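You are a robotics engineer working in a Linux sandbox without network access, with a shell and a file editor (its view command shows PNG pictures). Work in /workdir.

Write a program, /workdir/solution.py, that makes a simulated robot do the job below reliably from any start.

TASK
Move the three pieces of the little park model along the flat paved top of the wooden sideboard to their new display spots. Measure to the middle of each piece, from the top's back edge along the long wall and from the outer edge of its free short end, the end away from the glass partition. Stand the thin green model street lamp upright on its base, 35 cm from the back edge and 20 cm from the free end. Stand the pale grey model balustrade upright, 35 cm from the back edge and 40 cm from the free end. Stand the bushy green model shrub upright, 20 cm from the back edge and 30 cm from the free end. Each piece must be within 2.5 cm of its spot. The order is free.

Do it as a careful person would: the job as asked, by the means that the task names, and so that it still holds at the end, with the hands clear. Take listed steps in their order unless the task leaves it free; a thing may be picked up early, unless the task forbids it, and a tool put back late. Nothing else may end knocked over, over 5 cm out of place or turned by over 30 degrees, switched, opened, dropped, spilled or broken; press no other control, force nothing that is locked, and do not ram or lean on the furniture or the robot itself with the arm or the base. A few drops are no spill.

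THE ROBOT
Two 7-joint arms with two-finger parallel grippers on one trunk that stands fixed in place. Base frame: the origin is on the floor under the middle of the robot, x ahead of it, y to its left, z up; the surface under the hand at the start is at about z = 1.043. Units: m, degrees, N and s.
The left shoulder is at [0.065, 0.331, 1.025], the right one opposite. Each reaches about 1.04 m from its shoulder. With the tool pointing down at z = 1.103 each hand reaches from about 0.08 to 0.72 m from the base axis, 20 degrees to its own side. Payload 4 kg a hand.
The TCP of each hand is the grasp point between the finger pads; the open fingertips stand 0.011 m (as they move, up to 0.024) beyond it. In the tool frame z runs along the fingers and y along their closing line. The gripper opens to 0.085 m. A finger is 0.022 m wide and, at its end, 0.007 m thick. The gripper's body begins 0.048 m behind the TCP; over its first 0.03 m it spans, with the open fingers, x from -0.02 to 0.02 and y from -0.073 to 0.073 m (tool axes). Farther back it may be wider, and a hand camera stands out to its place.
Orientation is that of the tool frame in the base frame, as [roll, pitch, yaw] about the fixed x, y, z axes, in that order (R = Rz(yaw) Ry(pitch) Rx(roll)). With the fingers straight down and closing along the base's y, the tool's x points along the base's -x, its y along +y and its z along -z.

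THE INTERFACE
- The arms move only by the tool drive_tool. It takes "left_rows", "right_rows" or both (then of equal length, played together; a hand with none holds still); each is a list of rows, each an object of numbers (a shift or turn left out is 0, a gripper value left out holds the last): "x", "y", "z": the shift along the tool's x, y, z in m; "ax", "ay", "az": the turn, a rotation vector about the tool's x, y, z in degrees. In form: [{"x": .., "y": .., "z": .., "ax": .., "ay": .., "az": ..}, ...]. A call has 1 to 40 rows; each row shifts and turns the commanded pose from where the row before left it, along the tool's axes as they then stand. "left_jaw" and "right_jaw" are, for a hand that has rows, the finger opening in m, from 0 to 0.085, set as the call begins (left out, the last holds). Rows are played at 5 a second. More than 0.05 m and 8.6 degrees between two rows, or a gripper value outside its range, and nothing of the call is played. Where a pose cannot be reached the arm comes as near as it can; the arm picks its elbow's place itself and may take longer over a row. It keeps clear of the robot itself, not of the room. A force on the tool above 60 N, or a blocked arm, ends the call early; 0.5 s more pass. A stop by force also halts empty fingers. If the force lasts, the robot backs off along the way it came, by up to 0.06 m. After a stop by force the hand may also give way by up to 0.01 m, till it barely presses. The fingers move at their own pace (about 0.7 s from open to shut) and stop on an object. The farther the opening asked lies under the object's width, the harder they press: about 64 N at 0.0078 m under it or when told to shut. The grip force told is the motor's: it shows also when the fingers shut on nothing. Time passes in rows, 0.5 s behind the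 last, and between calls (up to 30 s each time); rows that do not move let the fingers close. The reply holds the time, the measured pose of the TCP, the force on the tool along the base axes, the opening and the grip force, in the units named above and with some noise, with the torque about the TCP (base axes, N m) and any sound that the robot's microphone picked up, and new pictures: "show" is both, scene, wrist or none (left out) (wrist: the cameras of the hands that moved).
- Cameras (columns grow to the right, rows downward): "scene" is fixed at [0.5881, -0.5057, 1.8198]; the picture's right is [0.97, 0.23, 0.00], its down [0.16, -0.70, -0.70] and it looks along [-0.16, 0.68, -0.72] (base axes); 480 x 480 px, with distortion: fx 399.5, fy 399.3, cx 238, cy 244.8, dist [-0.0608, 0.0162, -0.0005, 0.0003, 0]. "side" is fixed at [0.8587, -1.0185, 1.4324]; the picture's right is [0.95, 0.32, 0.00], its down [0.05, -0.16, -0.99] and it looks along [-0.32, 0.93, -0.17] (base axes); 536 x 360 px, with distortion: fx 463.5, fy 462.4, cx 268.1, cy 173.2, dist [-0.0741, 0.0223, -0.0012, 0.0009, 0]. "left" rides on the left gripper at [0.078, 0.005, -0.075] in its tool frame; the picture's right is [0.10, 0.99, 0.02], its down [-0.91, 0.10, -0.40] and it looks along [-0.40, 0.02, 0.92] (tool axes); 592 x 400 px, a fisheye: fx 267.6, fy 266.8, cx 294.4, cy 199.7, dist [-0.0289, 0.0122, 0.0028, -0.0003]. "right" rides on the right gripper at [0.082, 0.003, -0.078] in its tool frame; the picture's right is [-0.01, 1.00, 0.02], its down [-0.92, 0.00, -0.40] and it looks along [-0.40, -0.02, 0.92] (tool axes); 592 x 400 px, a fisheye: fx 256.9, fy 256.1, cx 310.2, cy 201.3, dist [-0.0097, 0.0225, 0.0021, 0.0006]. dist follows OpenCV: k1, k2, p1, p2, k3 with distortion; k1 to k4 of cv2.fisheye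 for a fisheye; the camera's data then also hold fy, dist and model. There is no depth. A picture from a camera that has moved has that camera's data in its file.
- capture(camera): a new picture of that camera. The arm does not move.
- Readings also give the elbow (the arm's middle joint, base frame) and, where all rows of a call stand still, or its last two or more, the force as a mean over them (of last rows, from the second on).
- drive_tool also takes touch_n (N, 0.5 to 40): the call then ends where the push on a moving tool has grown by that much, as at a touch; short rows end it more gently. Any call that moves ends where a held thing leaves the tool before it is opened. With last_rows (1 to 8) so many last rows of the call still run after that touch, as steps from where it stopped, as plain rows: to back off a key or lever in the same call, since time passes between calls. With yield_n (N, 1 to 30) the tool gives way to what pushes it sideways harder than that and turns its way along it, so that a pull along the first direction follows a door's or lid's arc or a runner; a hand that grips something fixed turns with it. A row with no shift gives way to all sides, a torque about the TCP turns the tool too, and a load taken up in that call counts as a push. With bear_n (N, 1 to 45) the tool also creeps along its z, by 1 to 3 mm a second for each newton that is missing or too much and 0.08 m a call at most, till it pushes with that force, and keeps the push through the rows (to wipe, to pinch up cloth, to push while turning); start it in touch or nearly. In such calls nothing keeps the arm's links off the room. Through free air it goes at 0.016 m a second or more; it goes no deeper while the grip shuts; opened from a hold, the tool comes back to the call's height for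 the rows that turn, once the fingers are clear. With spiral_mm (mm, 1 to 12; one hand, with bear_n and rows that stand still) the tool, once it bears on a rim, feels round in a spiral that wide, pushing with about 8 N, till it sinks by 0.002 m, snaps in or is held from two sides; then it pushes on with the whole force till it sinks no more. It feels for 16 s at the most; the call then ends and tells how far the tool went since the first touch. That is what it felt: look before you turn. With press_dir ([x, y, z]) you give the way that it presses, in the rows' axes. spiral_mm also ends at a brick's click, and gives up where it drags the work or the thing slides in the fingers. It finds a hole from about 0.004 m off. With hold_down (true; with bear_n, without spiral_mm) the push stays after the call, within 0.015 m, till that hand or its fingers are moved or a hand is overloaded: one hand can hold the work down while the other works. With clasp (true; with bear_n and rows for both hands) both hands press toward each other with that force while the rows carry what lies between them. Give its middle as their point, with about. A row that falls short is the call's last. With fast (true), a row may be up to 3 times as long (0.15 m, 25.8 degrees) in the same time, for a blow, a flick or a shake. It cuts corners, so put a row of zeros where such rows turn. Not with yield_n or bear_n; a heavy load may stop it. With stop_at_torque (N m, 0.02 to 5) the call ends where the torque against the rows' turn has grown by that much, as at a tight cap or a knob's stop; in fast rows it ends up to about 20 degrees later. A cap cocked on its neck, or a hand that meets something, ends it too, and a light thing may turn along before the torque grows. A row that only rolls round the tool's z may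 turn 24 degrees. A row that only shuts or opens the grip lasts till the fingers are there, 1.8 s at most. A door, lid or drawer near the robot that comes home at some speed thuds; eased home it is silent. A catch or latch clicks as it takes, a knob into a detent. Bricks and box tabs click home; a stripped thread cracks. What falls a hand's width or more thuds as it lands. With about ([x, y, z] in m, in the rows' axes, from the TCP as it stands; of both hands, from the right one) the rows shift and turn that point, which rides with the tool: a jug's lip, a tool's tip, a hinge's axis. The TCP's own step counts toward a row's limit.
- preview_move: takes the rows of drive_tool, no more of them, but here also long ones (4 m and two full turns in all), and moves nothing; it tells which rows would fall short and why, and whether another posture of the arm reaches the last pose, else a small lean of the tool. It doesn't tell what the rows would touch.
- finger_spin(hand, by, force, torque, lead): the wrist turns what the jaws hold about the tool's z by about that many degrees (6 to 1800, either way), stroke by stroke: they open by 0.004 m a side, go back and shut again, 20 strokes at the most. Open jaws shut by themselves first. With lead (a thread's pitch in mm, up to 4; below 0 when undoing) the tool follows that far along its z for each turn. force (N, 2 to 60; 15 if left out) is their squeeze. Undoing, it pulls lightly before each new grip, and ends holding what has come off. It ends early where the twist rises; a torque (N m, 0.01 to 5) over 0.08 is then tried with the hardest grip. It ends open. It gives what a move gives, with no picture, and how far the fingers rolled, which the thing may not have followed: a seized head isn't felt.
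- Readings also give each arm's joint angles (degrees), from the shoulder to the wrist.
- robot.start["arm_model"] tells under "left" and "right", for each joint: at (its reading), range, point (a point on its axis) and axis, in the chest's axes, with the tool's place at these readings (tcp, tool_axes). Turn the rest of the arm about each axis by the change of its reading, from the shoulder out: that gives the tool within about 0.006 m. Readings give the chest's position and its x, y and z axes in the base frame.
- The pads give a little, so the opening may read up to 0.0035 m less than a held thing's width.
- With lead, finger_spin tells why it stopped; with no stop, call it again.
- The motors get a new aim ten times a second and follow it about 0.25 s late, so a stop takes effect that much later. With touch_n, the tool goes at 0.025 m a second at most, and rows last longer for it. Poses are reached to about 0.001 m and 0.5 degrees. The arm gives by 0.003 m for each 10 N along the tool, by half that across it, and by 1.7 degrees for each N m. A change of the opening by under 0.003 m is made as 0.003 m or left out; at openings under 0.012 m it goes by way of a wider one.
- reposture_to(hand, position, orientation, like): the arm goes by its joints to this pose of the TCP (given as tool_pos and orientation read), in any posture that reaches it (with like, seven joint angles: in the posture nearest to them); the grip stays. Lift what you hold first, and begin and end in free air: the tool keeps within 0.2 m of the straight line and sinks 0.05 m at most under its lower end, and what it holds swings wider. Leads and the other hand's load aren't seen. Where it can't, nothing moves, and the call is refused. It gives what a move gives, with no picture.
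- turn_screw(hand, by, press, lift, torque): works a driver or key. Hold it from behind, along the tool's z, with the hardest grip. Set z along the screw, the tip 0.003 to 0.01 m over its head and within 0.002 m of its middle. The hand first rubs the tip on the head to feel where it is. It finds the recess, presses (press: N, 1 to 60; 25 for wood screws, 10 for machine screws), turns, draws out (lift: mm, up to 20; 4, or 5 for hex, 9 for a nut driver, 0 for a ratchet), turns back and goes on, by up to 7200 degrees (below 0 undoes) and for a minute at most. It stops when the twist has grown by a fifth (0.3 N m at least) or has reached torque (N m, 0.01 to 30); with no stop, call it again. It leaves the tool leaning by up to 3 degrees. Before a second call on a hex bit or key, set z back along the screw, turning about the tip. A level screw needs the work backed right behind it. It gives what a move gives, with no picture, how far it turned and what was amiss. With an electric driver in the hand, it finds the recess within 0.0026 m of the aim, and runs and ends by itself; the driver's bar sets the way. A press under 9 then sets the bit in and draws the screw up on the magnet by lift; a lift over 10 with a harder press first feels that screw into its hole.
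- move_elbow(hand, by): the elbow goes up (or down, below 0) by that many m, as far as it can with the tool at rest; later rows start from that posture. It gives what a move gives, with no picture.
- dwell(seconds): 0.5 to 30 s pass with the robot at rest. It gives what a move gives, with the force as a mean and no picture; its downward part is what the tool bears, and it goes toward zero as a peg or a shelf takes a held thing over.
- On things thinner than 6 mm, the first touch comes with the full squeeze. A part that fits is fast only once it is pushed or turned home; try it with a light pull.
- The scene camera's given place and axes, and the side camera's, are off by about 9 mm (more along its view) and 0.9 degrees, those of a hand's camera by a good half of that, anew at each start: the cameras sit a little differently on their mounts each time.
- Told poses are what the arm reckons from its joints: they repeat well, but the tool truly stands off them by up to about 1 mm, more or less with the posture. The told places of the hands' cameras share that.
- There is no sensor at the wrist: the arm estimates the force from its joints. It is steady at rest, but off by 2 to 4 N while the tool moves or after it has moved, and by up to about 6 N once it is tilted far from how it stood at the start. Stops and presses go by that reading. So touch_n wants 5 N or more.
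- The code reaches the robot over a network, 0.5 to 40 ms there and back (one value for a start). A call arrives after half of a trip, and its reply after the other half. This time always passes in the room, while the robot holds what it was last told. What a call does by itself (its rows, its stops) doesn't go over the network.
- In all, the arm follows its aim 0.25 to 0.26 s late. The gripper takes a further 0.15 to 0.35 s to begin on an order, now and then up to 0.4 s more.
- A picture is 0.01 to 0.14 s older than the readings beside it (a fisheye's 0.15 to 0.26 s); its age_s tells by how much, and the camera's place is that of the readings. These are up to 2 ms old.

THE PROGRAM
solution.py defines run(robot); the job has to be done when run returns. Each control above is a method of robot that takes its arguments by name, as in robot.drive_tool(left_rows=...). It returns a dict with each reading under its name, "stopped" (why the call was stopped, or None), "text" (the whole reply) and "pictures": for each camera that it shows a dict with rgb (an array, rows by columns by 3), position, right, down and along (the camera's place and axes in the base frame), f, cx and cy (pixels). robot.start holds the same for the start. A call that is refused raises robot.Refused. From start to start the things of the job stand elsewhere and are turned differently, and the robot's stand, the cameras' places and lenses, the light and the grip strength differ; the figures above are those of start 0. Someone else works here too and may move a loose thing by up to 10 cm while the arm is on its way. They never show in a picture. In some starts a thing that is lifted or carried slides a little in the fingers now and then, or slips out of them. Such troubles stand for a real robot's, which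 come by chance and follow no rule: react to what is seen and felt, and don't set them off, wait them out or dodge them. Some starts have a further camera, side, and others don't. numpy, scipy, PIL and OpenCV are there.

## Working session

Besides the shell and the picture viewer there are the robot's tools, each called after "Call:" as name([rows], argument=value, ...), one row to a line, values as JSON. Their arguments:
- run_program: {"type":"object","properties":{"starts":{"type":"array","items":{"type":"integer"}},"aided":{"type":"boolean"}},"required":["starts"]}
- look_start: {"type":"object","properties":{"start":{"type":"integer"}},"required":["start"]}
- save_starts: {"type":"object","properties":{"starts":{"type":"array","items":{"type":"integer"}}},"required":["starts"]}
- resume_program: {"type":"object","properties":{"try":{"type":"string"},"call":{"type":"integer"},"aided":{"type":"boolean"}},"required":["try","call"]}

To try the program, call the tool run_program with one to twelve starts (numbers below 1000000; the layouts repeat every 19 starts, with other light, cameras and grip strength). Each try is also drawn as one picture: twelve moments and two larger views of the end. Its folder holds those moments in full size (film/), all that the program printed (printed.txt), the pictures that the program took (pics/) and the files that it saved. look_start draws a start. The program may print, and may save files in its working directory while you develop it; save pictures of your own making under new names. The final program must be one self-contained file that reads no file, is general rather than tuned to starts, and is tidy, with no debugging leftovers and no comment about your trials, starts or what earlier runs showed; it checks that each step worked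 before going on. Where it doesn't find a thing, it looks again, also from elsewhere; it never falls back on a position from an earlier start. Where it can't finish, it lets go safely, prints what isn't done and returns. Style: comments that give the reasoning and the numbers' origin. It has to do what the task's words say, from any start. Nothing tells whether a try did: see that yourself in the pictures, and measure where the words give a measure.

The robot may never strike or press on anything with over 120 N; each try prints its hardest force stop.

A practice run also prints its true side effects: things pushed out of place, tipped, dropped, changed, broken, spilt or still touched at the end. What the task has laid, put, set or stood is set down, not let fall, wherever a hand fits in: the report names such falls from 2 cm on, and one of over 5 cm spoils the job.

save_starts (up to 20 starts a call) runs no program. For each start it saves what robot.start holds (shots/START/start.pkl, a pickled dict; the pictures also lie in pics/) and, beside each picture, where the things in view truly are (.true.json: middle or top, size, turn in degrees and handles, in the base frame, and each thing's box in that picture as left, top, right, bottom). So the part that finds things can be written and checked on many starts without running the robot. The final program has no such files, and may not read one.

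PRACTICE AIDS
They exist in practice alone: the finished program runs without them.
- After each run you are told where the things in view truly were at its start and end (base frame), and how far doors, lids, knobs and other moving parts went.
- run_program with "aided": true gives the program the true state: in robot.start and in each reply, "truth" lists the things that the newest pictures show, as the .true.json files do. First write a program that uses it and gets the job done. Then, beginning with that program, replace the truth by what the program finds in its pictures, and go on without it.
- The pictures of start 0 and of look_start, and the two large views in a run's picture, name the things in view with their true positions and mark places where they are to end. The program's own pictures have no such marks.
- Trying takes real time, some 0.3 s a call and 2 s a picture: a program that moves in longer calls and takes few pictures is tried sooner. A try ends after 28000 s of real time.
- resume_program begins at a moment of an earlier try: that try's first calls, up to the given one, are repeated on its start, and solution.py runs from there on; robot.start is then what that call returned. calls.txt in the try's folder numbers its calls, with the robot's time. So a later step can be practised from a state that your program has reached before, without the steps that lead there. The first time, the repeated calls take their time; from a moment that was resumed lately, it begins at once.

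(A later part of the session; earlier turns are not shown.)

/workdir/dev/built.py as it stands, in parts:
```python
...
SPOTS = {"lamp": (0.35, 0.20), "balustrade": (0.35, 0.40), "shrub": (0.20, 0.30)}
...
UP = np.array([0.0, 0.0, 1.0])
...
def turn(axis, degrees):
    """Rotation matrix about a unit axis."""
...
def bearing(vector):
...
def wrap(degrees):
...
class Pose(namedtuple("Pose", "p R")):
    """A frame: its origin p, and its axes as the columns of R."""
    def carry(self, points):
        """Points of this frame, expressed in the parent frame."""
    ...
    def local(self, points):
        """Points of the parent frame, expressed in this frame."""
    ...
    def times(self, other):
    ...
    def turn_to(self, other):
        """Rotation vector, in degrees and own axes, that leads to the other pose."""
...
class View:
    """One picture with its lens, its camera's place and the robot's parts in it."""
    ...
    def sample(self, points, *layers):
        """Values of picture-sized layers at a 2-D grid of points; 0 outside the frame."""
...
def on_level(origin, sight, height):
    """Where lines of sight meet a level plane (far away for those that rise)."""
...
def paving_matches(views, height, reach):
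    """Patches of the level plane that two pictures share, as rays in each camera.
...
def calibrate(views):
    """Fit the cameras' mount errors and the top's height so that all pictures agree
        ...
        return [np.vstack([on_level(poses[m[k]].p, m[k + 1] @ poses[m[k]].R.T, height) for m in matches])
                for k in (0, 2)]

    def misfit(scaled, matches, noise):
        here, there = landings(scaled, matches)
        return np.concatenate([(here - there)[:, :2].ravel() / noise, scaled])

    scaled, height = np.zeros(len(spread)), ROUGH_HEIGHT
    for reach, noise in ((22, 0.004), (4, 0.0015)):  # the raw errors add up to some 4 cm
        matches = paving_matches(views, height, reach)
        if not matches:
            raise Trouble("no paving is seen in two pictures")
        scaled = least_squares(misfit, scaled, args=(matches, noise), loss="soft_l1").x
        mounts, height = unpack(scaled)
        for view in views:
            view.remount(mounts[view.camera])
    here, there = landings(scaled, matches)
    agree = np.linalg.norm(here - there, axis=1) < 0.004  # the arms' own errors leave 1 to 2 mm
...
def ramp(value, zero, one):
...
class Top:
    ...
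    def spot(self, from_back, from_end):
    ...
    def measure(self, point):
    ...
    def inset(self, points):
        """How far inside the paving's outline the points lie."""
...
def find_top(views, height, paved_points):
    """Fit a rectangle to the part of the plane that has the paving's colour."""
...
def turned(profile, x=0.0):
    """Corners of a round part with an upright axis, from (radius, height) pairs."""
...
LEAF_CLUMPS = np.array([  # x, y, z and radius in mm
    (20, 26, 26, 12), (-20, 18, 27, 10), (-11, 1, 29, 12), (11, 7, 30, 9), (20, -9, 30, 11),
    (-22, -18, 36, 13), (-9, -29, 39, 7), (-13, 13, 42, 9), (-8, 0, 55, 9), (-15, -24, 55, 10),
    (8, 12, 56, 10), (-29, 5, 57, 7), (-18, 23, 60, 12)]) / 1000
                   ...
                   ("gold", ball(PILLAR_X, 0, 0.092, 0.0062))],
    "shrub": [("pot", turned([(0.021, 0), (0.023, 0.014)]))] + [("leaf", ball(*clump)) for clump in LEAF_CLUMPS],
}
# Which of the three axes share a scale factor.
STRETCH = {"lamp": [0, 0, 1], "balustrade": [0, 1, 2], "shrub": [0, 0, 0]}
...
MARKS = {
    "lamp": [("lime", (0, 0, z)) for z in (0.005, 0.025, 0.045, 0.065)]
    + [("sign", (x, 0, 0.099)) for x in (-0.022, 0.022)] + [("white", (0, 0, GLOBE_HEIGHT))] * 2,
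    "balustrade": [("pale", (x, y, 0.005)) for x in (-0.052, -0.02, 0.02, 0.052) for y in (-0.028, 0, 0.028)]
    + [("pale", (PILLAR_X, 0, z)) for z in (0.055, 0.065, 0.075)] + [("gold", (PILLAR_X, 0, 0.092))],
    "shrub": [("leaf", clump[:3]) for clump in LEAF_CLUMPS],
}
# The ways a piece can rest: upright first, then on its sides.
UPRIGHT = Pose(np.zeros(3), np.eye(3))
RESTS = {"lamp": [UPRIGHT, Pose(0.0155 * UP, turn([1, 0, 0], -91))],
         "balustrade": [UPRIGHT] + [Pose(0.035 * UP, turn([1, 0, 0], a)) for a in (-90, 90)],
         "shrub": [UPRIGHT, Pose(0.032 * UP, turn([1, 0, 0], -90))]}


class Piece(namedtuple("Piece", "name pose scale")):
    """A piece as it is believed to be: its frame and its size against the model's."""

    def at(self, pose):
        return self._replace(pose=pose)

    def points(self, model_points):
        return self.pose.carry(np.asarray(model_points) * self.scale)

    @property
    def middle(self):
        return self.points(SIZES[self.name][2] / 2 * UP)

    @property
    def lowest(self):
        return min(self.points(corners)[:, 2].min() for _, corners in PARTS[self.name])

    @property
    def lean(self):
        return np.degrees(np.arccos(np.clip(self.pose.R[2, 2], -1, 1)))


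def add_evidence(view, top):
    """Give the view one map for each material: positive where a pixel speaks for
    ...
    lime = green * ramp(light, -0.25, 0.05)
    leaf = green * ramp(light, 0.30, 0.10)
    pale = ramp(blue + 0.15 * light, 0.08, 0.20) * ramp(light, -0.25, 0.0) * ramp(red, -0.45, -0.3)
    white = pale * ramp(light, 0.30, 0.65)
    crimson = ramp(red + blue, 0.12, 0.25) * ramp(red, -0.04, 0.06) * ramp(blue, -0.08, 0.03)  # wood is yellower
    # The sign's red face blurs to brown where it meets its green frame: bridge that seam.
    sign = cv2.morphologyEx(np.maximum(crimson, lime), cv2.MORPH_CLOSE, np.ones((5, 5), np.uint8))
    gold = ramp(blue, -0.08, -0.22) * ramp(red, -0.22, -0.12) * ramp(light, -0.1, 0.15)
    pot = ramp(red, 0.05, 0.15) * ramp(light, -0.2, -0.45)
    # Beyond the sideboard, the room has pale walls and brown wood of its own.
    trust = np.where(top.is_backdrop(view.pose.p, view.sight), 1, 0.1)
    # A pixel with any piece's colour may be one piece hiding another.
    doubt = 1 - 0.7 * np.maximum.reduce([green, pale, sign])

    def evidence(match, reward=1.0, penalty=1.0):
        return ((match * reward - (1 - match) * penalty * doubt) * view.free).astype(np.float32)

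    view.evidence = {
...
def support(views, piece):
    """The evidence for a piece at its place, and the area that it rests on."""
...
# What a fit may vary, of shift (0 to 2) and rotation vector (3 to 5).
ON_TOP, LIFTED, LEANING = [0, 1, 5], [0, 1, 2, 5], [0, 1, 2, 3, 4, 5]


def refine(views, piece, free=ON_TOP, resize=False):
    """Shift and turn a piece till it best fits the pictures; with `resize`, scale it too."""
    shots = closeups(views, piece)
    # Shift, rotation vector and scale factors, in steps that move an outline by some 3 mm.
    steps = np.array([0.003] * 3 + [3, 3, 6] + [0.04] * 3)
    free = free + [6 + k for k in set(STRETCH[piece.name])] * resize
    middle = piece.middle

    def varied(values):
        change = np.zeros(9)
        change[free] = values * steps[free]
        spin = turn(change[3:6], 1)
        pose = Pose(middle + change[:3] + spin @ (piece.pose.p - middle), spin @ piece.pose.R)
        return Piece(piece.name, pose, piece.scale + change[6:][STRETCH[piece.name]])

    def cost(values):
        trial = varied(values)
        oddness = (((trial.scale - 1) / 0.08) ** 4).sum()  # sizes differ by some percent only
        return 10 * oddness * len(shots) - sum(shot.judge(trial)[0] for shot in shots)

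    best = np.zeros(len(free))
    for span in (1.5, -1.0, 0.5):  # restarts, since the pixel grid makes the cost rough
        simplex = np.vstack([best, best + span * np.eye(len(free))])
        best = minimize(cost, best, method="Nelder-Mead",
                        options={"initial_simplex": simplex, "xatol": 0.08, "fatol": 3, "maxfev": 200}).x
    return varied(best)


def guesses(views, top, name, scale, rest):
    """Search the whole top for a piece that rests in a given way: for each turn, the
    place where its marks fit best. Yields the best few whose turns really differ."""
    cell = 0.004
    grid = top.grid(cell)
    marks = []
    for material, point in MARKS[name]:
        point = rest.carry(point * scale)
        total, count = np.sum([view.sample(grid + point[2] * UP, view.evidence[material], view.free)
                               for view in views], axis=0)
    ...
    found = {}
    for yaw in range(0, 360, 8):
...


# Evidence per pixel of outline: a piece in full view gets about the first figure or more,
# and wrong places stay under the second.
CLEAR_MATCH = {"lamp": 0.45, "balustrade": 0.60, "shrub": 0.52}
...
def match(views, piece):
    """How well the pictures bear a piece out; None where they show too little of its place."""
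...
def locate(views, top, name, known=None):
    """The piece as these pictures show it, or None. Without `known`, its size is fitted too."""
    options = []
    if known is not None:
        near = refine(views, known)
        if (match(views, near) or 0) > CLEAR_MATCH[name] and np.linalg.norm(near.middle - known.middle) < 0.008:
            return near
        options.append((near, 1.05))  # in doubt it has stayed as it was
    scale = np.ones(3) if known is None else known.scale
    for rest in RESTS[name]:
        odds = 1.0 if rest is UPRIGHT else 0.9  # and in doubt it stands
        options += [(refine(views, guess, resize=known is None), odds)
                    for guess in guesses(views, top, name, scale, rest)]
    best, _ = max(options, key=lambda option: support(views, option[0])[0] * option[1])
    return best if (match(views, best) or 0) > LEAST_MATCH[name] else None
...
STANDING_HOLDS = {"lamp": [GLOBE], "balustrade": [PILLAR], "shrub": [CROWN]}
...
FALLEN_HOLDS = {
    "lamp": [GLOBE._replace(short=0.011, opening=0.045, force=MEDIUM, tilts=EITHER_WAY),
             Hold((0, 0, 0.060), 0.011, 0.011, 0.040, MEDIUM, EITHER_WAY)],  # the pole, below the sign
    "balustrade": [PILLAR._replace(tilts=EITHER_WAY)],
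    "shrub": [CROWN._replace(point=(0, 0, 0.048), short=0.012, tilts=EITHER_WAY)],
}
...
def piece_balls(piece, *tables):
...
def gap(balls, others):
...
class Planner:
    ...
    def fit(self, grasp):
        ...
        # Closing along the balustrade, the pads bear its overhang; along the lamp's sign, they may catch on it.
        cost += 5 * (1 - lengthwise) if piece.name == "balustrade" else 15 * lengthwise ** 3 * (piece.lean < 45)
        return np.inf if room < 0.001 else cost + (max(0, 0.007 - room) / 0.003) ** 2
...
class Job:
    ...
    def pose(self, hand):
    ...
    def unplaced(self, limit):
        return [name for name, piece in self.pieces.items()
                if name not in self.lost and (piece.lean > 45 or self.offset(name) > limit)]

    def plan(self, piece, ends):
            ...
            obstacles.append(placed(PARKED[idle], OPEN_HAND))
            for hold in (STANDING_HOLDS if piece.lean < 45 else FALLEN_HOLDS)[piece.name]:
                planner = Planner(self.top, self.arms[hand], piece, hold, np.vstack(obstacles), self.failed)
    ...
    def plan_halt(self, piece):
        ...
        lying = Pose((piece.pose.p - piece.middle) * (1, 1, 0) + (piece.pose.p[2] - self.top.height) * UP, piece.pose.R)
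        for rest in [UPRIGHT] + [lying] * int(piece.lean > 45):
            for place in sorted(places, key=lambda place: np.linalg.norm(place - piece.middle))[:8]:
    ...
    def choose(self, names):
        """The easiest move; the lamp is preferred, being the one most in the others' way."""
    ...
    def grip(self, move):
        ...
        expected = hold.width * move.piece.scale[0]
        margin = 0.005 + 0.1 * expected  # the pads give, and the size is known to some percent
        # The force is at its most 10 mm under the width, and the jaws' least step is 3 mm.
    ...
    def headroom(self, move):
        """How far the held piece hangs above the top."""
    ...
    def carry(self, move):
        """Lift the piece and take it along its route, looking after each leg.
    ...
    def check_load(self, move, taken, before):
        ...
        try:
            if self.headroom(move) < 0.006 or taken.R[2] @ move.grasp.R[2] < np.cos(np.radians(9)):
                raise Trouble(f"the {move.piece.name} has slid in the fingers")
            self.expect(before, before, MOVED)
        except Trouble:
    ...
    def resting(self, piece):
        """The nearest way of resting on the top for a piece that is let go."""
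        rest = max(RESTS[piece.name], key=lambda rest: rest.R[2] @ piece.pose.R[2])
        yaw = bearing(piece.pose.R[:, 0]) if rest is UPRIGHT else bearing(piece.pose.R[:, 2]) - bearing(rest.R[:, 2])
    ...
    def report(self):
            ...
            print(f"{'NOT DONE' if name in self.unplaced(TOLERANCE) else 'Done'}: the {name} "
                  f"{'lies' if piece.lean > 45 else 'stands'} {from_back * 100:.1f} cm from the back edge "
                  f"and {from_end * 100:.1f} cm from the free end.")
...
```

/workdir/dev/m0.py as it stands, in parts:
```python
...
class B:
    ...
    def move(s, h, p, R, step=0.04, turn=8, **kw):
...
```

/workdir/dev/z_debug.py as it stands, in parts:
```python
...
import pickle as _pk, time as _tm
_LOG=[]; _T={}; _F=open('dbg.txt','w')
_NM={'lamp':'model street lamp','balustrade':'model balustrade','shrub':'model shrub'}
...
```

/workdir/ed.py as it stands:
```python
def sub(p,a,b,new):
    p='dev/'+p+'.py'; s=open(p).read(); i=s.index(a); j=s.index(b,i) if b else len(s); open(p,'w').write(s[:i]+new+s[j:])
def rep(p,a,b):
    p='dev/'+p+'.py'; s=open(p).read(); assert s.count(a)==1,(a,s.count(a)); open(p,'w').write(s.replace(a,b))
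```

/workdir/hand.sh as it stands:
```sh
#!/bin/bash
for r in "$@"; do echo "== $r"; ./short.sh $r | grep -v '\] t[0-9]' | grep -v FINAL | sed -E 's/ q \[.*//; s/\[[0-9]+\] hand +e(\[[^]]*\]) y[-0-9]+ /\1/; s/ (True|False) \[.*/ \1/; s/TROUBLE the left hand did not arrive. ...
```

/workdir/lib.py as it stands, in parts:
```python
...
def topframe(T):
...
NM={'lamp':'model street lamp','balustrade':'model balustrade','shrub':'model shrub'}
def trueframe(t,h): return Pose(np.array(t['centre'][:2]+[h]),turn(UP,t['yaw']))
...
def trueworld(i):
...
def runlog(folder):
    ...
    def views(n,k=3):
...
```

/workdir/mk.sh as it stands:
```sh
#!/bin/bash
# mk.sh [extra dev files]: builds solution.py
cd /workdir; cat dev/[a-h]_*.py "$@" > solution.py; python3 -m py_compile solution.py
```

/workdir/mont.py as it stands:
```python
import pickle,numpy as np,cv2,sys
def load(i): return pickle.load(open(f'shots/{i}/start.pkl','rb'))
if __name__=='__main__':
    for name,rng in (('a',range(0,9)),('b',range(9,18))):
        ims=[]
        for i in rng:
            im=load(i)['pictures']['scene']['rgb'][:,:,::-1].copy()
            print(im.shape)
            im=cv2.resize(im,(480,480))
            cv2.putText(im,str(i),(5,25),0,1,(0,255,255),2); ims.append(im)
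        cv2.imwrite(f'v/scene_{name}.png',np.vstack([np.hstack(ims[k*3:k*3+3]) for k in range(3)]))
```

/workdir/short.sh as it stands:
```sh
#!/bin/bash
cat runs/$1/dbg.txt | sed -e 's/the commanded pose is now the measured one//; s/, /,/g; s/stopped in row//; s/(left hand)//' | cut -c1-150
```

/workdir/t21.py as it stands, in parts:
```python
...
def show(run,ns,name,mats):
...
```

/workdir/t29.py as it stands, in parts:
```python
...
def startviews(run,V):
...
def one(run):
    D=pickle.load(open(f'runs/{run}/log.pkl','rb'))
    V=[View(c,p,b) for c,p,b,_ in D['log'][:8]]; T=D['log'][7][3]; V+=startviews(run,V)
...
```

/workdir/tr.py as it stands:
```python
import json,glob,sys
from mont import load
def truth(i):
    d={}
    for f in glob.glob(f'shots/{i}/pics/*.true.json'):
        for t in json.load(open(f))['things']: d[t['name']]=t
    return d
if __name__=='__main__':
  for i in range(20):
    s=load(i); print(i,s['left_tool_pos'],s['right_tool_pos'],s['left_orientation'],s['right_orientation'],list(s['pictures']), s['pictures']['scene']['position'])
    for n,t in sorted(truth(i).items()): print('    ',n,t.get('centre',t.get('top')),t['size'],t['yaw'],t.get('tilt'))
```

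```bash
cd /workdir && python3 - <<'E'
from ed import *
sub('d_pieces','# The ways a piece can rest','class Piece','''UPRIGHT = Pose(np.zeros(3), np.eye(3))
# The ways a fallen piece can lie; the round shrub may have rolled any way.
SIDES = {"lamp": [Pose(0.0155 * UP, turn([1, 0, 0], -91))],
         "balustrade": [Pose(0.035 * UP, turn([1, 0, 0], angle)) for angle in (-90, 90)],
         "shrub": [Pose(0.033 * UP, turn([1, 0, 0], -90) @ turn(UP, roll)) for roll in range(0, 360, 30)]}


''')
rep('d_pieces','''for clump in LEAF_CLUMPS],
}
UP''','''for clump in LEAF_CLUMPS] + [("pot", (0, 0, 0.005))] * 2,
}
UP''')
rep('d_pieces','''    @property
    def lean(self):
        return np.degrees(np.arccos(np.clip(self.pose.R[2, 2], -1, 1)))
''','''    @property
    def fallen(self):
        return self.pose.R[2, 2] < np.cos(np.radians(45))
''')
rep('d_pieces','''    pot = ramp(red, 0.05, 0.15) * ramp(light, -0.2, -0.45)
''','''    pot = np.maximum(ramp(red, 0.15, 0.28), ramp(red, 0.05, 0.15) * ramp(light, -0.2, -0.45))  # lit or shaded
''')
rep('d_pieces','''ON_TOP, LIFTED, LEANING = [0, 1, 5], [0, 1, 2, 5], [0, 1, 2, 3, 4, 5]''','''FLAT, ROLLING, LIFTED, LEANING = [0, 1, 5], [0, 1, 3, 4, 5], [0, 1, 2, 5], [0, 1, 2, 3, 4, 5]''')
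rep('d_pieces','free=ON_TOP, resize','free=None, resize')
rep('d_pieces','''    free = free + [6''','''    free = free or (ROLLING if piece.name == "shrub" and piece.fallen else FLAT)
    free = free + [6''')
sub('d_pieces','def guesses(','# Evidence per pixel','''def scan(views, top, name, scale, rest):
    """Search the whole top for a piece that rests in a given way. Yields, for each
    turn, how well its marks fit where they fit best, and the piece at that place."""
    cell = 0.004
    grid = top.grid(cell)
    marks = []
    for material, point in MARKS[name]:
        point = rest.carry(point * scale)
        total, count = np.sum([view.sample(grid + point[2] * UP, view.evidence[material], view.free)
                               for view in views], axis=0)
        marks.append((point, cv2.GaussianBlur(total / (count + 1), (0, 0), 0.8)))
    for yaw in range(0, 360, 8):
        total = np.zeros(grid.shape[:2])
        for point, plan in marks:
            x, y, _ = turn(UP, yaw) @ point / cell
            total += cv2.warpAffine(plan, np.array([[1, 0, -y], [0, 1, -x]]), total.shape[::-1])
        place = grid[np.unravel_index(total.argmax(), total.shape)]
        yield total.max(), Piece(name, Pose(place, top.frame.R @ turn(UP, yaw)).times(rest), scale)


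def guesses(views, top, name, scale, rests):
    """The likeliest few poses of a piece that really differ in how they are turned."""
    hits = sorted((hit for rest in rests for hit in scan(views, top, name, scale, rest)), key=lambda hit: -hit[0])
    ranked = sorted((piece for _, piece in hits[:60]), key=lambda piece: -support(views, piece)[0])
    chosen = []
    for piece in ranked:
        if all(np.linalg.norm(piece.pose.turn_to(other.pose)) > 35 for other in chosen):
            chosen.append(piece)
    return chosen[:3]


''')
sub('d_pieces','    scale = np.ones(3) if known is None','    best, _ = max(options','''    scale = np.ones(3) if known is None else known.scale
    for rests, odds in (([UPRIGHT], 1.0), (SIDES[name], 0.85)):  # and in doubt it stands
        options += [(refine(views, guess, resize=known is None), odds)
                    for guess in guesses(views, top, name, scale, rests)]
''')
rep('d_pieces','''Without `known`, its size is fitted too."""
    options = []
''','''Without `known`, its size is fitted too."""
    if not views:
        return None
    options = []
''')
rep('e_plan','(piece.lean < 45)','(not piece.fallen)')
rep('f_job','(piece.lean > 45 or self','(piece.fallen or self')
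rep('f_job','(STANDING_HOLDS if piece.lean < 45 else FALLEN_HOLDS)','(FALLEN_HOLDS if piece.fallen else STANDING_HOLDS)')
rep('f_job','for rest in [UPRIGHT] + [lying] * int(piece.lean > 45):','for rest in [UPRIGHT, lying] if piece.fallen else [UPRIGHT]:')
rep('f_job',"'lies' if piece.lean > 45 else","'lies' if piece.fallen else")
rep('f_job','max(RESTS[piece.name],','max([UPRIGHT] + SIDES[piece.name],')
rep('f_job','margin = 0.005 + 0.1 * expected  # the pads give, and the size is known to some percent','margin = 0.004 + 0.2 * expected  # the pads give, and the shrub is far from round')
rep('f_job','''        try:
            if self.headroom(move) < 0.006 or taken.R[2] @ move.grasp.R[2] < np.cos(np.radians(9)):
''','''        swing = np.degrees(np.arccos(min(taken.R[2] @ move.grasp.R[2], 1)))
        try:
            # How a fallen piece lay is known only roughly, so more may pass for no swing.
            if self.headroom(move) < 0.006 or swing > (30 if move.piece.fallen else 9):
''')
s=open('dev/z_debug.py').read().replace("_LOG=[];","Piece.lean=property(lambda s:np.degrees(np.arccos(np.clip(s.pose.R[2,2],-1,1))))\n_LOG=[];"); open('dev/z_debug.py','w').write(s)
open('lib.py','a').write("Piece.lean=property(lambda s:np.degrees(np.arccos(np.clip(s.pose.R[2,2],-1,1))))\nRESTS={n:[UPRIGHT]+s for n,s in SIDES.items()}\n")
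E
grep -n "\.lean\|RESTS" dev/[a-h]_*.py
cat > t32.py <<'E'
from lib import *
from multiprocessing import Pool
import functools
cv2.setNumThreads(1)
rl=functools.lru_cache(1)(runlog)
def one(c):
    run,n=c; D,top,views=rl(run); V,T=views(n); t=T[NM['shrub']]; t0=time.time()
    p=locate(V,top,'shrub',Piece('shrub',Pose(top.spot(.1,.05),np.eye(3)),D['scales']['shrub']))
    if p is None: return f"{n} None"
    return f"{n} {np.linalg.norm(p.middle-t['centre'])*1e3:.0f}mm y{wrap(bearing(p.pose.R[:,0])-t['yaw']):.0f} l{p.lean:.0f}/{t['tilt']} q{match(V,p):.2f}"
cases=pickle.load(open('cases.pkl','rb'))[::3]
t0=time.time()
with Pool(2) as P: print(' | '.join(P.map(one,cases)))
print(len(cases),time.time()-t0)
E
OMP_NUM_THREADS=1 timeout 570 python3 t32.py
```

```text
68 3mm y0 l87/90 q0.58 | 77 3mm y0 l85/90 q0.50 | 86 2mm y-0 l85/90 q0.41 | 95 2mm y-1 l91/90 q0.51 | 104 3mm y1 l86/90 q0.53 | 113 1mm y0 l93/90 q0.71 | 122 4mm y0 l80/90 q0.44 | 131 3mm y0 l83/90 q0.45 | 140 3mm y1 l85/90 q0.45 | 149 2mm y0 l86/90 q0.46 | 74 5mm y-12 l85/90 q0.65 | 83 5mm y-11 l85/90 q0.68 | 92 4mm y-7 l87/90 q0.67 | 104 4mm y1 l92/90 q0.67 | 113 5mm y-5 l87/90 q0.65 | 122 4mm y1 l92/90 q0.63 | 131 5mm y-1 l92/90 q0.66 | 140 4mm y-8 l85/90 q0.65 | 149 4mm y0 l90/90 q0.68 | 167 5mm y-3 l92/90 q0.59 | 176 5mm y-4 l88/90 q0.52 | 185 5mm y-4 l87/90 q0.48 | 194 5mm y-3 l88/90 q0.52 | 203 5mm y-2 l90/90 q0.49 | 53 3mm y1 l80/84 q0.35 | 62 3mm y-0 l85/84 q0.45 | 83 3mm y1 l84/84 q0.56 | 92 4mm y-0 l83/84 q0.58 | 101 3mm y3 l84/84 q0.60 | 110 6mm y3 l84/84 q0.52 | 119 5mm y1 l83/84 q0.56 | 128 4mm y0 l83/84 q0.59 | 137 3mm y2 l81/84 q0.63 | 149 3mm y4 l82/84 q0.63 | 161 3mm y3 l82/84 q0.67 | 173 4mm y1 l79/84 q0.64 | 182 3mm y4 l78/84 q0.65 | 194 3mm y-3 l79/84 q0.58 | 203 4mm y-2 l80/83 q0.57 | 215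 5mm y2 l92/97 q0.48 | 224 4mm y-4 l82/97 q0.48 | 236 17mm y110 l95/97 q0.48 | 245 15mm y113 l86/80 q0.45 | 257 16mm y110 l95/97 q0.39 | 266 16mm y112 l85/97 q0.43 | 77 2mm y-3 l88/90 q0.67 | 89 3mm y-3 l88/90 q0.65 | 98 2mm y-5 l88/90 q0.61 | 113 3mm y-14 l84/90 q0.70 | 122 3mm y-5 l88/90 q0.67
50 104.58997440338135
```

```bash
cd /workdir && cat > t33.py <<'E'
from lib import *
from multiprocessing import Pool
import sys,re
cv2.setNumThreads(1)
def one(run):
    D,top,views=runlog(run); held={}; name=None; cnt=[0,0]; bad=[]
    for l in open(f'runs/{run}/dbg.txt'):
        if l.startswith('MOVE'): name=l.split()[1]
        m=re.match(r'\s+\[(\d+)\] hand',l)
        if m: held[int(m[1])]=name
    for n in range(11,len(D['log'])+1,3):
        V,T=views(n)
        for k in SPOTS:
            t=T[NM[k]]
            if held.get(n)==k or t['tilt']>5: continue
            p=Piece(k,trueframe(t,top.height),D['scales'][k]); q=match(V,p); cnt[0]+=1
            if q is None or q>CLEAR_MATCH[k]: continue
            cnt[1]+=1; r=locate(V,top,k,p)
            if r is None: bad.append(f"{n}{k[0]}:None q{q:.2f}")
            elif r.fallen or np.linalg.norm(r.middle-p.middle)>.010: bad.append(f"{n}{k[0]}:{np.linalg.norm(r.middle-p.middle)*1e3:.0f}mm l{r.lean:.0f} q{q:.2f}>{match(V,r):.2f}")
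    return f"{run} {cnt} "+' | '.join(bad)
with Pool(2) as P:
    for l in P.imap(one,sys.argv[1:]): print(l,flush=True)
E
OMP_NUM_THREADS=1 timeout 575 python3 t33.py $(ls runs | grep -E '010_|011_') 012_start32 012_start38
```

```text
010_start23 [103, 1] 
010_start24 [76, 2] 41s:15mm l0 q0.27>0.67
010_start25 [129, 0] 
010_start28 [79, 4] 77s:None q0.27
010_start31 [71, 14] 
010_start33 [67, 2] 
010_start34 [97, 3] 
010_start48 [121, 10] 
011_start20 [75, 5] 
011_start21 [71, 5] 
011_start22 [102, 14] 
011_start26 [71, 14] 29b:None q0.28 | 59b:None q0.23
011_start27 [87, 9] 
011_start30 [101, 6] 17s:41mm l0 q0.46>0.76
012_start32 [105, 1] 
012_start38 [115, 12] 
```

```bash
cd /workdir && ./mk.sh dev/y_topple.py dev/z_debug.py
```

```text
(no output)
```

Call:
run_program(starts=[32,35,36,56], aided=true)

```text
start 32: the program ran to its end; ended at 277 s after 270 calls; force stops 0; side effects: none; picture: runs/013_start32/film.png
truly, at the start (base frame, m): model street lamp middle [0.59, 0.22, 1.128], turned -77.0 degrees; sideboard top top [0.692, -0.133, 1.052], turned -94.0 degrees; model balustrade middle [0.723, 0.306, 1.096], turned -40.0 degrees; model shrub middle [0.533, 0.476, 1.09], turned 59.0 degrees
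truly, at the end (base frame, m): model street lamp middle [0.589, -0.202, 1.128], turned -69.0 degrees; sideboard top top [0.692, -0.133, 1.052], turned -94.0 degrees; model balustrade middle [0.603, -0.006, 1.096], turned -75.0 degrees; model shrub middle [0.743, -0.114, 1.09], turned 75.0 degrees; rolling pin middle [0.596, 0.643, 1.114], turned -4.0 degrees
Planning anew: the balustrade is not where it was
Planning anew: harness toppled toward 266
Planning anew: the left hand did not arrive: stopped in row 4 (left hand): the held thing left the tool; the commanded pose is now the measured one
Planning anew: the left hand did not arrive: stopped in row 10 (left hand): the held thing left the tool; the commanded pose is now the measured one
Planning anew: the shrub has slid in the fingers
Done: the lamp stands 35.0 cm from the back edge and 20.3 cm from the free end.
Done: the balustrade stands 35.0 cm from the back edge and 39.9 cm from the free end.
Done: the shrub stands 20.1 cm from the back edge and 30.1 cm from the free end.

start 35: the program ran to its end; ended at 200 s after 189 calls; force stops 0; side effects: none; picture: runs/013_start35/film.png
truly, at the start (base frame, m): model street lamp middle [0.481, 0.227, 1.121], turned -67.0 degrees; sideboard top top [0.654, -0.117, 1.045], turned -96.0 degrees; model balustrade middle [0.611, 0.325, 1.093], turned -75.0 degrees; model shrub middle [0.877, 0.226, 1.081], turned -114.0 degrees
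truly, at the end (base frame, m): model street lamp middle [0.545, -0.184, 1.121], turned -72.0 degrees; sideboard top top [0.654, -0.117, 1.045], turned -96.0 degrees; model balustrade middle [0.566, 0.015, 1.093], turned -120.0 degrees; model shrub middle [0.705, -0.102, 1.081], turned -108.0 degrees; rolling pin middle [0.585, 0.662, 1.105], turned -6.0 degrees
Planning anew: the shrub is not where it was
Planning anew: harness toppled toward 257
Done: the lamp stands 35.0 cm from the back edge and 20.1 cm from the free end.
Done: the balustrade stands 34.9 cm from the back edge and 40.1 cm from the free end.
Done: the shrub stands 20.1 cm from the back edge and 29.8 cm from the free end.

start 36: the program ran to its end; ended at 266 s after 236 calls; force stops 0; side effects: none; picture: runs/013_start36/film.png
truly, at the start (base frame, m): model street lamp middle [0.795, 0.588, 1.119], turned -54.0 degrees; sideboard top top [0.715, 0.006, 1.042], turned -85.0 degrees; model balustrade middle [0.46, 0.54, 1.087], turned -50.0 degrees; model shrub middle [0.807, 0.397, 1.08], turned -143.0 degrees
truly, at the end (base frame, m): model street lamp middle [0.621, -0.079, 1.119], turned -104.0 degrees; sideboard top top [0.715, 0.006, 1.042], turned -85.0 degrees; model balustrade middle [0.604, 0.118, 1.087], turned -105.0 degrees; model shrub middle [0.759, 0.031, 1.08], turned -179.0 degrees
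Planning anew: harness toppled toward 286
Planning anew: no proper grip on the shrub: the jaws stand at 40 mm
Planning anew: the shrub is not where it was
Done: the lamp stands 34.9 cm from the back edge and 20.1 cm from the free end.
Done: the balustrade stands 34.9 cm from the back edge and 40.0 cm from the free end.
Done: the shrub stands 20.3 cm from the back edge and 30.1 cm from the free end.

start 56: the program ran to its end; ended at 135 s after 112 calls; force stops 0; side effects: none; picture: runs/013_start56/film.png
truly, at the start (base frame, m): model street lamp middle [0.595, 0.438, 1.118], turned -53.0 degrees; sideboard top top [0.668, -0.086, 1.046], turned -93.0 degrees; model balustrade middle [0.619, 0.203, 1.09], turned -69.0 degrees; model shrub middle [0.791, 0.548, 1.079], turned 155.0 degrees
truly, at the end (base frame, m): model street lamp middle [0.564, -0.156, 1.118], turned -74.0 degrees; sideboard top top [0.668, -0.086, 1.046], turned -93.0 degrees; model balustrade middle [0.578, 0.04, 1.09], turned -105.0 degrees; model shrub middle [0.791, 0.548, 1.079], turned 155.0 degrees
No safe grasp and route is found for what is left.
Done: the lamp stands 35.1 cm from the back edge and 20.3 cm from the free end.
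Done: the balustrade stands 34.9 cm from the back edge and 40.0 cm from the free end.
NOT DONE: the shrub stands 16.6 cm from the back edge and 94.0 cm from the free end.
```

```bash
cd /workdir && ./short.sh 013_start56 | grep -E "shru|MOVE"; ./hand.sh 013_start32 013_start36 | grep "MOVE shrub"; grep -n "shru" runs/013_start36/dbg.txt | sed -n 8,18p | cut -c1-100; cat > t26.py <<'E'
from t21 import *
import re
ns=[int(m[1]) for l in open('runs/013_start56/dbg.txt') if (m:=re.match(r'\s+\[(\d+)\] t\d+ .*shru',l))]
cv2.imwrite('v/t.png',np.vstack(show('013_start56',(ns[0],ns[-1]),'shrub',['leaf'])))
E
python3 t26.py
```

```text
  [8] t34 lamp e[0,1,2] y-1 l0/0 q0.69 | balu e[0,1,2] y0 l0/0 q0.86 | shru e[1,4,2] y-0 l0/0 q0.71
MOVE lamp left z0.137 c3.1 t35  rel30 h-24>-45 n3
  [32] t86 shru e[3,20,2] y-2 l0/0 q0.78
MOVE balustrade left z0.064 c0.6 t20  rel80 h11>-25 n2
FINAL [('lamp',5,0),('balu',4,0),('shru',621,0)]
MOVE shrub left z0.057 c4.3 t45 rel-60 h-2>-45 n3 grip w624 f25 TROUBLE harness toppled toward 266 
MOVE shrub left z0.048 c7.1 t44 rel171 h-123>-39 n3 grip w713 f46 STOP 4 LEFT w624 f7 [] 
MOVE shrub left z0.048 c8.3 t48 rel174 h-130>-36 n3 grip w672 f31 [-2,0,1]l87/86 low21 w672 f31 [-2,-1,3]l67/67 low25 w672 f31 [0,0,2]l36/37 low23 w672 f31 STOP 10 LEFT w608 f0 [] 
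MOVE shrub right z0.057 c1.8 t35 rel-70 h55>5 n2 grip w64 f29 [1,-3,0]l0/0 low-0 w631 f27 lowered -0.0 True TROUBLE the shrub has slid in the fingers 
MOVE shrub right z0.057 c3.6 t35 rel-70 h48>5 n2 grip w64 f34 [2,-2,0]l0/2 low15 w64 f34 [0,-2,1]l1/0 low-0 w62 f27 lowered 0.3 True 
MOVE shrub left z0.057 c2.4 t35 rel-180 h35>-30 n2 grip w668 f38 TROUBLE harness toppled toward 286 
MOVE shrub left z0.048 c9.7 t58 dn rel-89 h49>61 n2 TROUBLE no proper grip on the shrub: the jaws stand at 40 mm 
MOVE shrub left z0.048 c8.1 t66 dn rel-97 h14>53 n2 TROUBLE the shrub is not where it was 
MOVE shrub left z0.048 c10.2 t35 dn rel-87 h43>93 n3 grip w725 f57 [0,-1,3]l83/84 low24 w72 f55 [1,0,3]l40/41 low20 w72 f55 [2,1,-1]l9/12 low11 w72 f55 lowered 0.2 True 
23:  [53] t129 lamp e[-1, -2, 2] y2 l0/0 q0.73 | shru e[2, 0, -3] y1 l85/84 q0.35
24:  [56] t136 lamp e[-1, -2, 2] y-1 l0/0 q0.57 | shru e[2, 2, -3] y1 l82/84 q0.45
26:  [59] t143 shru e[1, 2, -3] y3 l83/84 q0.37
28:  [62] t151 shru e[1, -1, -3] y-1 l81/84 q0.47
30:  [65] t159 shru e[2, 5, -3] y4 l86/84 q0.54
38:MOVE shrub left z0.048 c9.7 t58 dn rel-89 h49>61 n2
39:  [83] t188 shru e[2, 0, -3] y1 l84/84 q0.56
40:  [86] t191 shru e[1, 1, -3] y4 l85/84 q0.58
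41:  [89] t195 shru e[1, -1, -3] y6 l87/84 q0.62
42:  [92] t209 shru e[2, 2, -3] y1 l83/84 q0.59
43:  TROUBLE no proper grip on the shrub: the jaws stand at 40 mm
```

View /workdir/v/t.png

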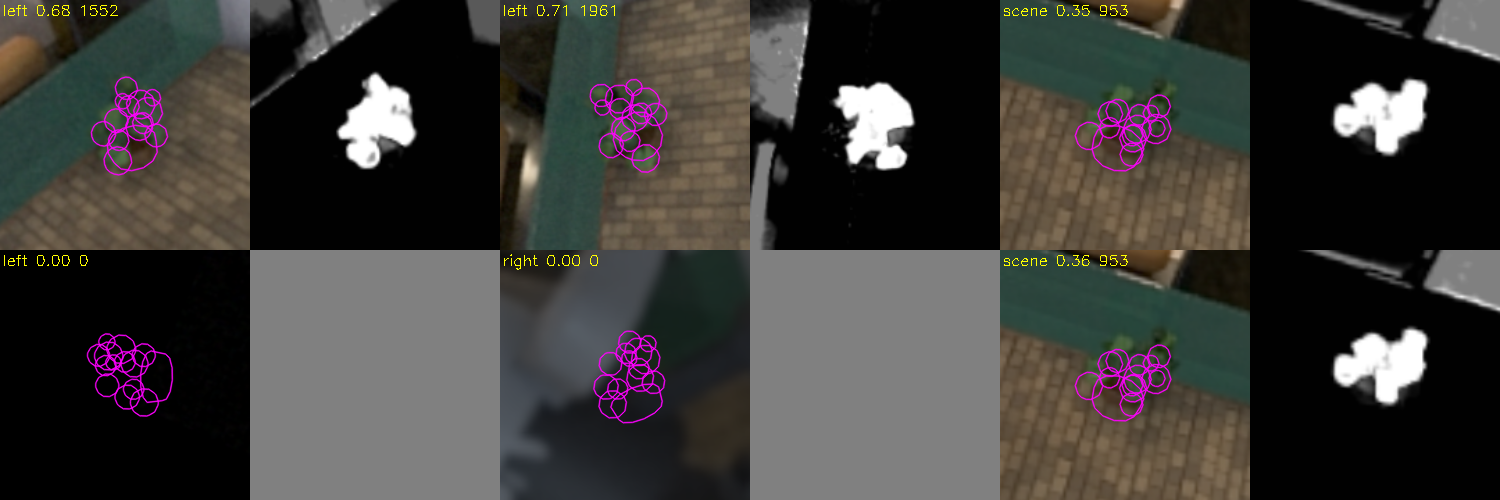

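```bash
cd /workdir && cat > t34.py <<'E'
from t29 import *
def one(run):
    D=pickle.load(open(f'runs/{run}/log.pkl','rb'))
    V=[View(c,p,b) for c,p,b,_ in D['log'][:8]]; T=D['log'][7][3]; V+=startviews(run,V)
    m,h,pts=calibrate(V); top=find_top(V,h,pts); F=topframe(T); S=V[7]
    M=paving_matches(V,h,4); P=np.vstack([on_level(S.pose.p,mm[k+1]@S.pose.R.T,h) for mm in M for k in (0,2) if mm[k] is S]+[np.zeros((1,3))]); y=top.frame.local(P)[:,1]
    add_evidence(S,top); e=[]
    for k in SPOTS:
        p=Piece(k,trueframe(T[NM[k]],top.height),D['scales'][k]); e.append(np.round((refine([S],p).middle-p.middle)[:2]*1e3).astype(int).tolist())
    g=[np.round((top.spot(a,b)-F.carry([.25-a,b-.28,0]))*1e3).astype(int).tolist() for a,b in [(.35,.2),(.2,.85)]]
    return f"{run} {np.histogram(y,[0,.25,.5,.75,1])[0].tolist()} scene{e} top{g}".replace(', ',',')
with Pool(2) as P: print('\n'.join(P.map(one,sys.argv[1:])))
E
OMP_NUM_THREADS=1 python3 t34.py $(ls runs | grep -E '008_|010_|011_|013_')
```

```text
008_start1 [221,297,300,152] scene[[-1,-2],[-1,0],[0,-1]] top[[1,0,-1],[3,-1,-1]]
008_start18 [192,293,322,195] scene[[-1,3],[-1,1],[0,5]] top[[2,0,-1],[6,-1,-1]]
010_start23 [221,249,237,149] scene[[0,0],[0,1],[0,1]] top[[0,1,-1],[3,0,-1]]
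010_start24 [152,243,265,178] scene[[-1,0],[0,0],[-3,-2]] top[[-3,3,1],[3,1,1]]
010_start25 [230,316,273,149] scene[[0,-1],[1,-2],[0,-2]] top[[0,-1,-1],[4,-1,-1]]
010_start28 [241,344,311,169] scene[[0,0],[0,-2],[-1,-2]] top[[0,-1,-2],[1,-1,-2]]
010_start31 [264,320,300,115] scene[[-1,0],[-2,1],[-1,0]] top[[0,1,3],[3,0,3]]
010_start33 [167,1,98,88] scene[[1,-1],[0,-2],[-3,-2]] top[[-1,0,0],[-3,0,0]]
010_start34 [174,283,309,178] scene[[0,-1],[-1,-2],[0,-4]] top[[0,-1,-1],[1,-1,-1]]
010_start48 [216,291,233,133] scene[[-2,-2],[-2,-2],[-1,-4]] top[[-1,-2,-2],[-4,-2,-2]]
011_start20 [210,280,264,124] scene[[-2,0],[-1,-2],[-3,0]] top[[0,2,0],[1,2,0]]
011_start21 [82,244,240,119] scene[[-1,0],[-2,-1],[-1,-2]] top[[-1,0,0],[-5,0,0]]
011_start22 [212,318,306,184] scene[[-2,-3],[-2,-2],[-1,-1]] top[[-2,1,0],[-8,3,0]]
011_start26 [163,284,239,115] scene[[0,-1],[-1,-1],[0,-1]] top[[-1,1,1],[1,0,1]]
011_start27 [78,1,209,64] scene[[0,0],[-1,-1],[-1,2]] top[[0,1,2],[-5,2,2]]
011_start30 [227,313,317,184] scene[[0,0],[-1,1],[1,2]] top[[-1,1,-1],[1,0,-1]]
013_start32 [199,307,283,176] scene[[-1,0],[-1,0],[-2,-3]] top[[1,0,0],[-2,1,0]]
013_start35 [190,308,246,171] scene[[-1,-2],[-2,-1],[-2,-2]] top[[-1,0,0],[-4,1,0]]
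013_start36 [212,291,276,135] scene[[0,-2],[-1,0],[0,0]] top[[-1,0,1],[-1,0,1]]
013_start56 [208,287,123,5] scene[[-1,13],[0,5],[4,24]] top[[1,1,0],[7,0,0]]
```

```bash
cd /workdir && python3 - <<'E'
from ed import *
rep('b_vision','''    for reach, noise in ((22, 0.004), (4, 0.0015)):  # the raw errors add up to some 4 cm
''','''    # The raw errors add up to some 4 cm, more far off; the second round takes in those parts too.
    for reach, noise in ((25, 0.004), (16, 0.003), (4, 0.0015)):
''')
E
OMP_NUM_THREADS=1 python3 t34.py 013_start56 010_start33 011_start27 011_start22
```

```text
013_start56 [210,294,298,153] scene[[0,1],[0,1],[1,4]] top[[1,1,0],[7,0,0]]
010_start33 [167,1,98,88] scene[[0,-1],[0,-2],[-3,-2]] top[[-1,0,0],[-3,0,0]]
011_start27 [78,1,209,65] scene[[0,0],[-2,0],[-1,2]] top[[0,2,2],[-4,2,2]]
011_start22 [213,318,306,184] scene[[-2,-3],[-2,-1],[-1,-1]] top[[-2,1,0],[-8,3,0]]
```

```bash
cd /workdir && cat > t35.py <<'E'
from lib import *
import sys
from multiprocessing import Pool
cv2.setNumThreads(1)
class R: pass
def world(k):
    rng=np.random.default_rng(k); i=k%19; top,W=trueworld(i); r=R(); r.start=load(i); J=Job(r); J.top=top; J.pieces=W; J.lost=set(); J.active='left'
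    name=list(SPOTS)[k//19%3]; p0=W[name]
    for _ in range(1000):
        p=p0.at(Pose(p0.pose.p+turn(UP,rng.uniform(0,360))[:,0]*rng.uniform(.03,.1),turn(UP,rng.uniform(-25,25))@p0.pose.R)); b=piece_balls(p)
        if (top.inset(b[:,:3])-b[:,3]).min()>0 and gap(b,np.vstack([piece_balls(o) for n,o in W.items() if n!=name]))>0.005: break
    W[name]=p
    return J,name
def one(k):
    J,name=world(k); W=J.pieces; top=J.top; worst=0
    for _ in range(7):
        u=J.unplaced(.015)
        if not u: return k,worst,None
        m=J.choose(u)
        if m is None: break
        worst=max(worst,m.cost); W[m.piece.name]=m.piece.at(m.stations[-1])
    return k,worst,f"{k} L{k%19} moved {name} left "+' '.join(f"{n}{W[n].middle[:2].round(2)} back{top.measure(W[n].middle)[0]:.3f} far{top.length+.011-top.measure(W[n].middle)[1]:.3f} yaw{bearing(W[n].pose.R[:,0]):.0f}" for n in u)
if __name__=='__main__':
  with Pool(2) as P: Rr=P.map(one,eval(sys.argv[1]),1)
  for r in Rr:
    if r[2]: print(r[2])
  print(len(Rr),np.percentile([r[1] for r in Rr],[50,90,100]))
E
OMP_NUM_THREADS=1 timeout 570 python3 t35.py "range(342)"; grep -h -B1 -A0 "not where" runs/01[0-3]*/dbg.txt | head -0; cat > t36.py <<'E'
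from lib import *
import glob
for f in sorted(glob.glob('runs/01[0-3]*/log.pkl')):
    if 'not where' not in open(f[:-7]+'dbg.txt').read(): continue
    L=pickle.load(open(f,'rb'))['log']; n=int(__import__('re').findall(r'\[(\d+)\] t[^\n]*\n  TROUBLE the \w+ is not where',open(f[:-7]+'dbg.txt').read())[0])
    for k in SPOTS:
        a,b=L[max(7,n-10)][3][NM[k]],L[min(n+2,len(L)-1)][3][NM[k]]
        if a['centre']!=b['centre']: print(f[5:16],k,a['centre'],np.round(np.subtract(b['centre'],a['centre']),3),b['yaw']-a['yaw'])
E
python3 t36.py
```

```text
010_start24 shrub [0.77, 0.302, 1.071] [-0.001  0.092  0.   ] -11.0
011_start22 balustrade [0.532, 0.278, 1.079] [ 0.002 -0.067  0.   ] 0.0
012_start36 shrub [0.809, 0.259, 1.079] [ 0.012 -0.001  0.   ] 351.0
012_start38 shrub [0.717, 0.368, 1.079] [-0.008 -0.159 -0.006] 57.0
013_start32 balustrade [0.723, 0.306, 1.096] [-0.035 -0.091  0.   ] 10.0
013_start35 shrub [0.877, 0.226, 1.081] [-0.054 -0.065  0.   ] 0.0
013_start36 shrub [0.827, 0.277, 1.079] [ 0.008 -0.006  0.   ] -10.0
```

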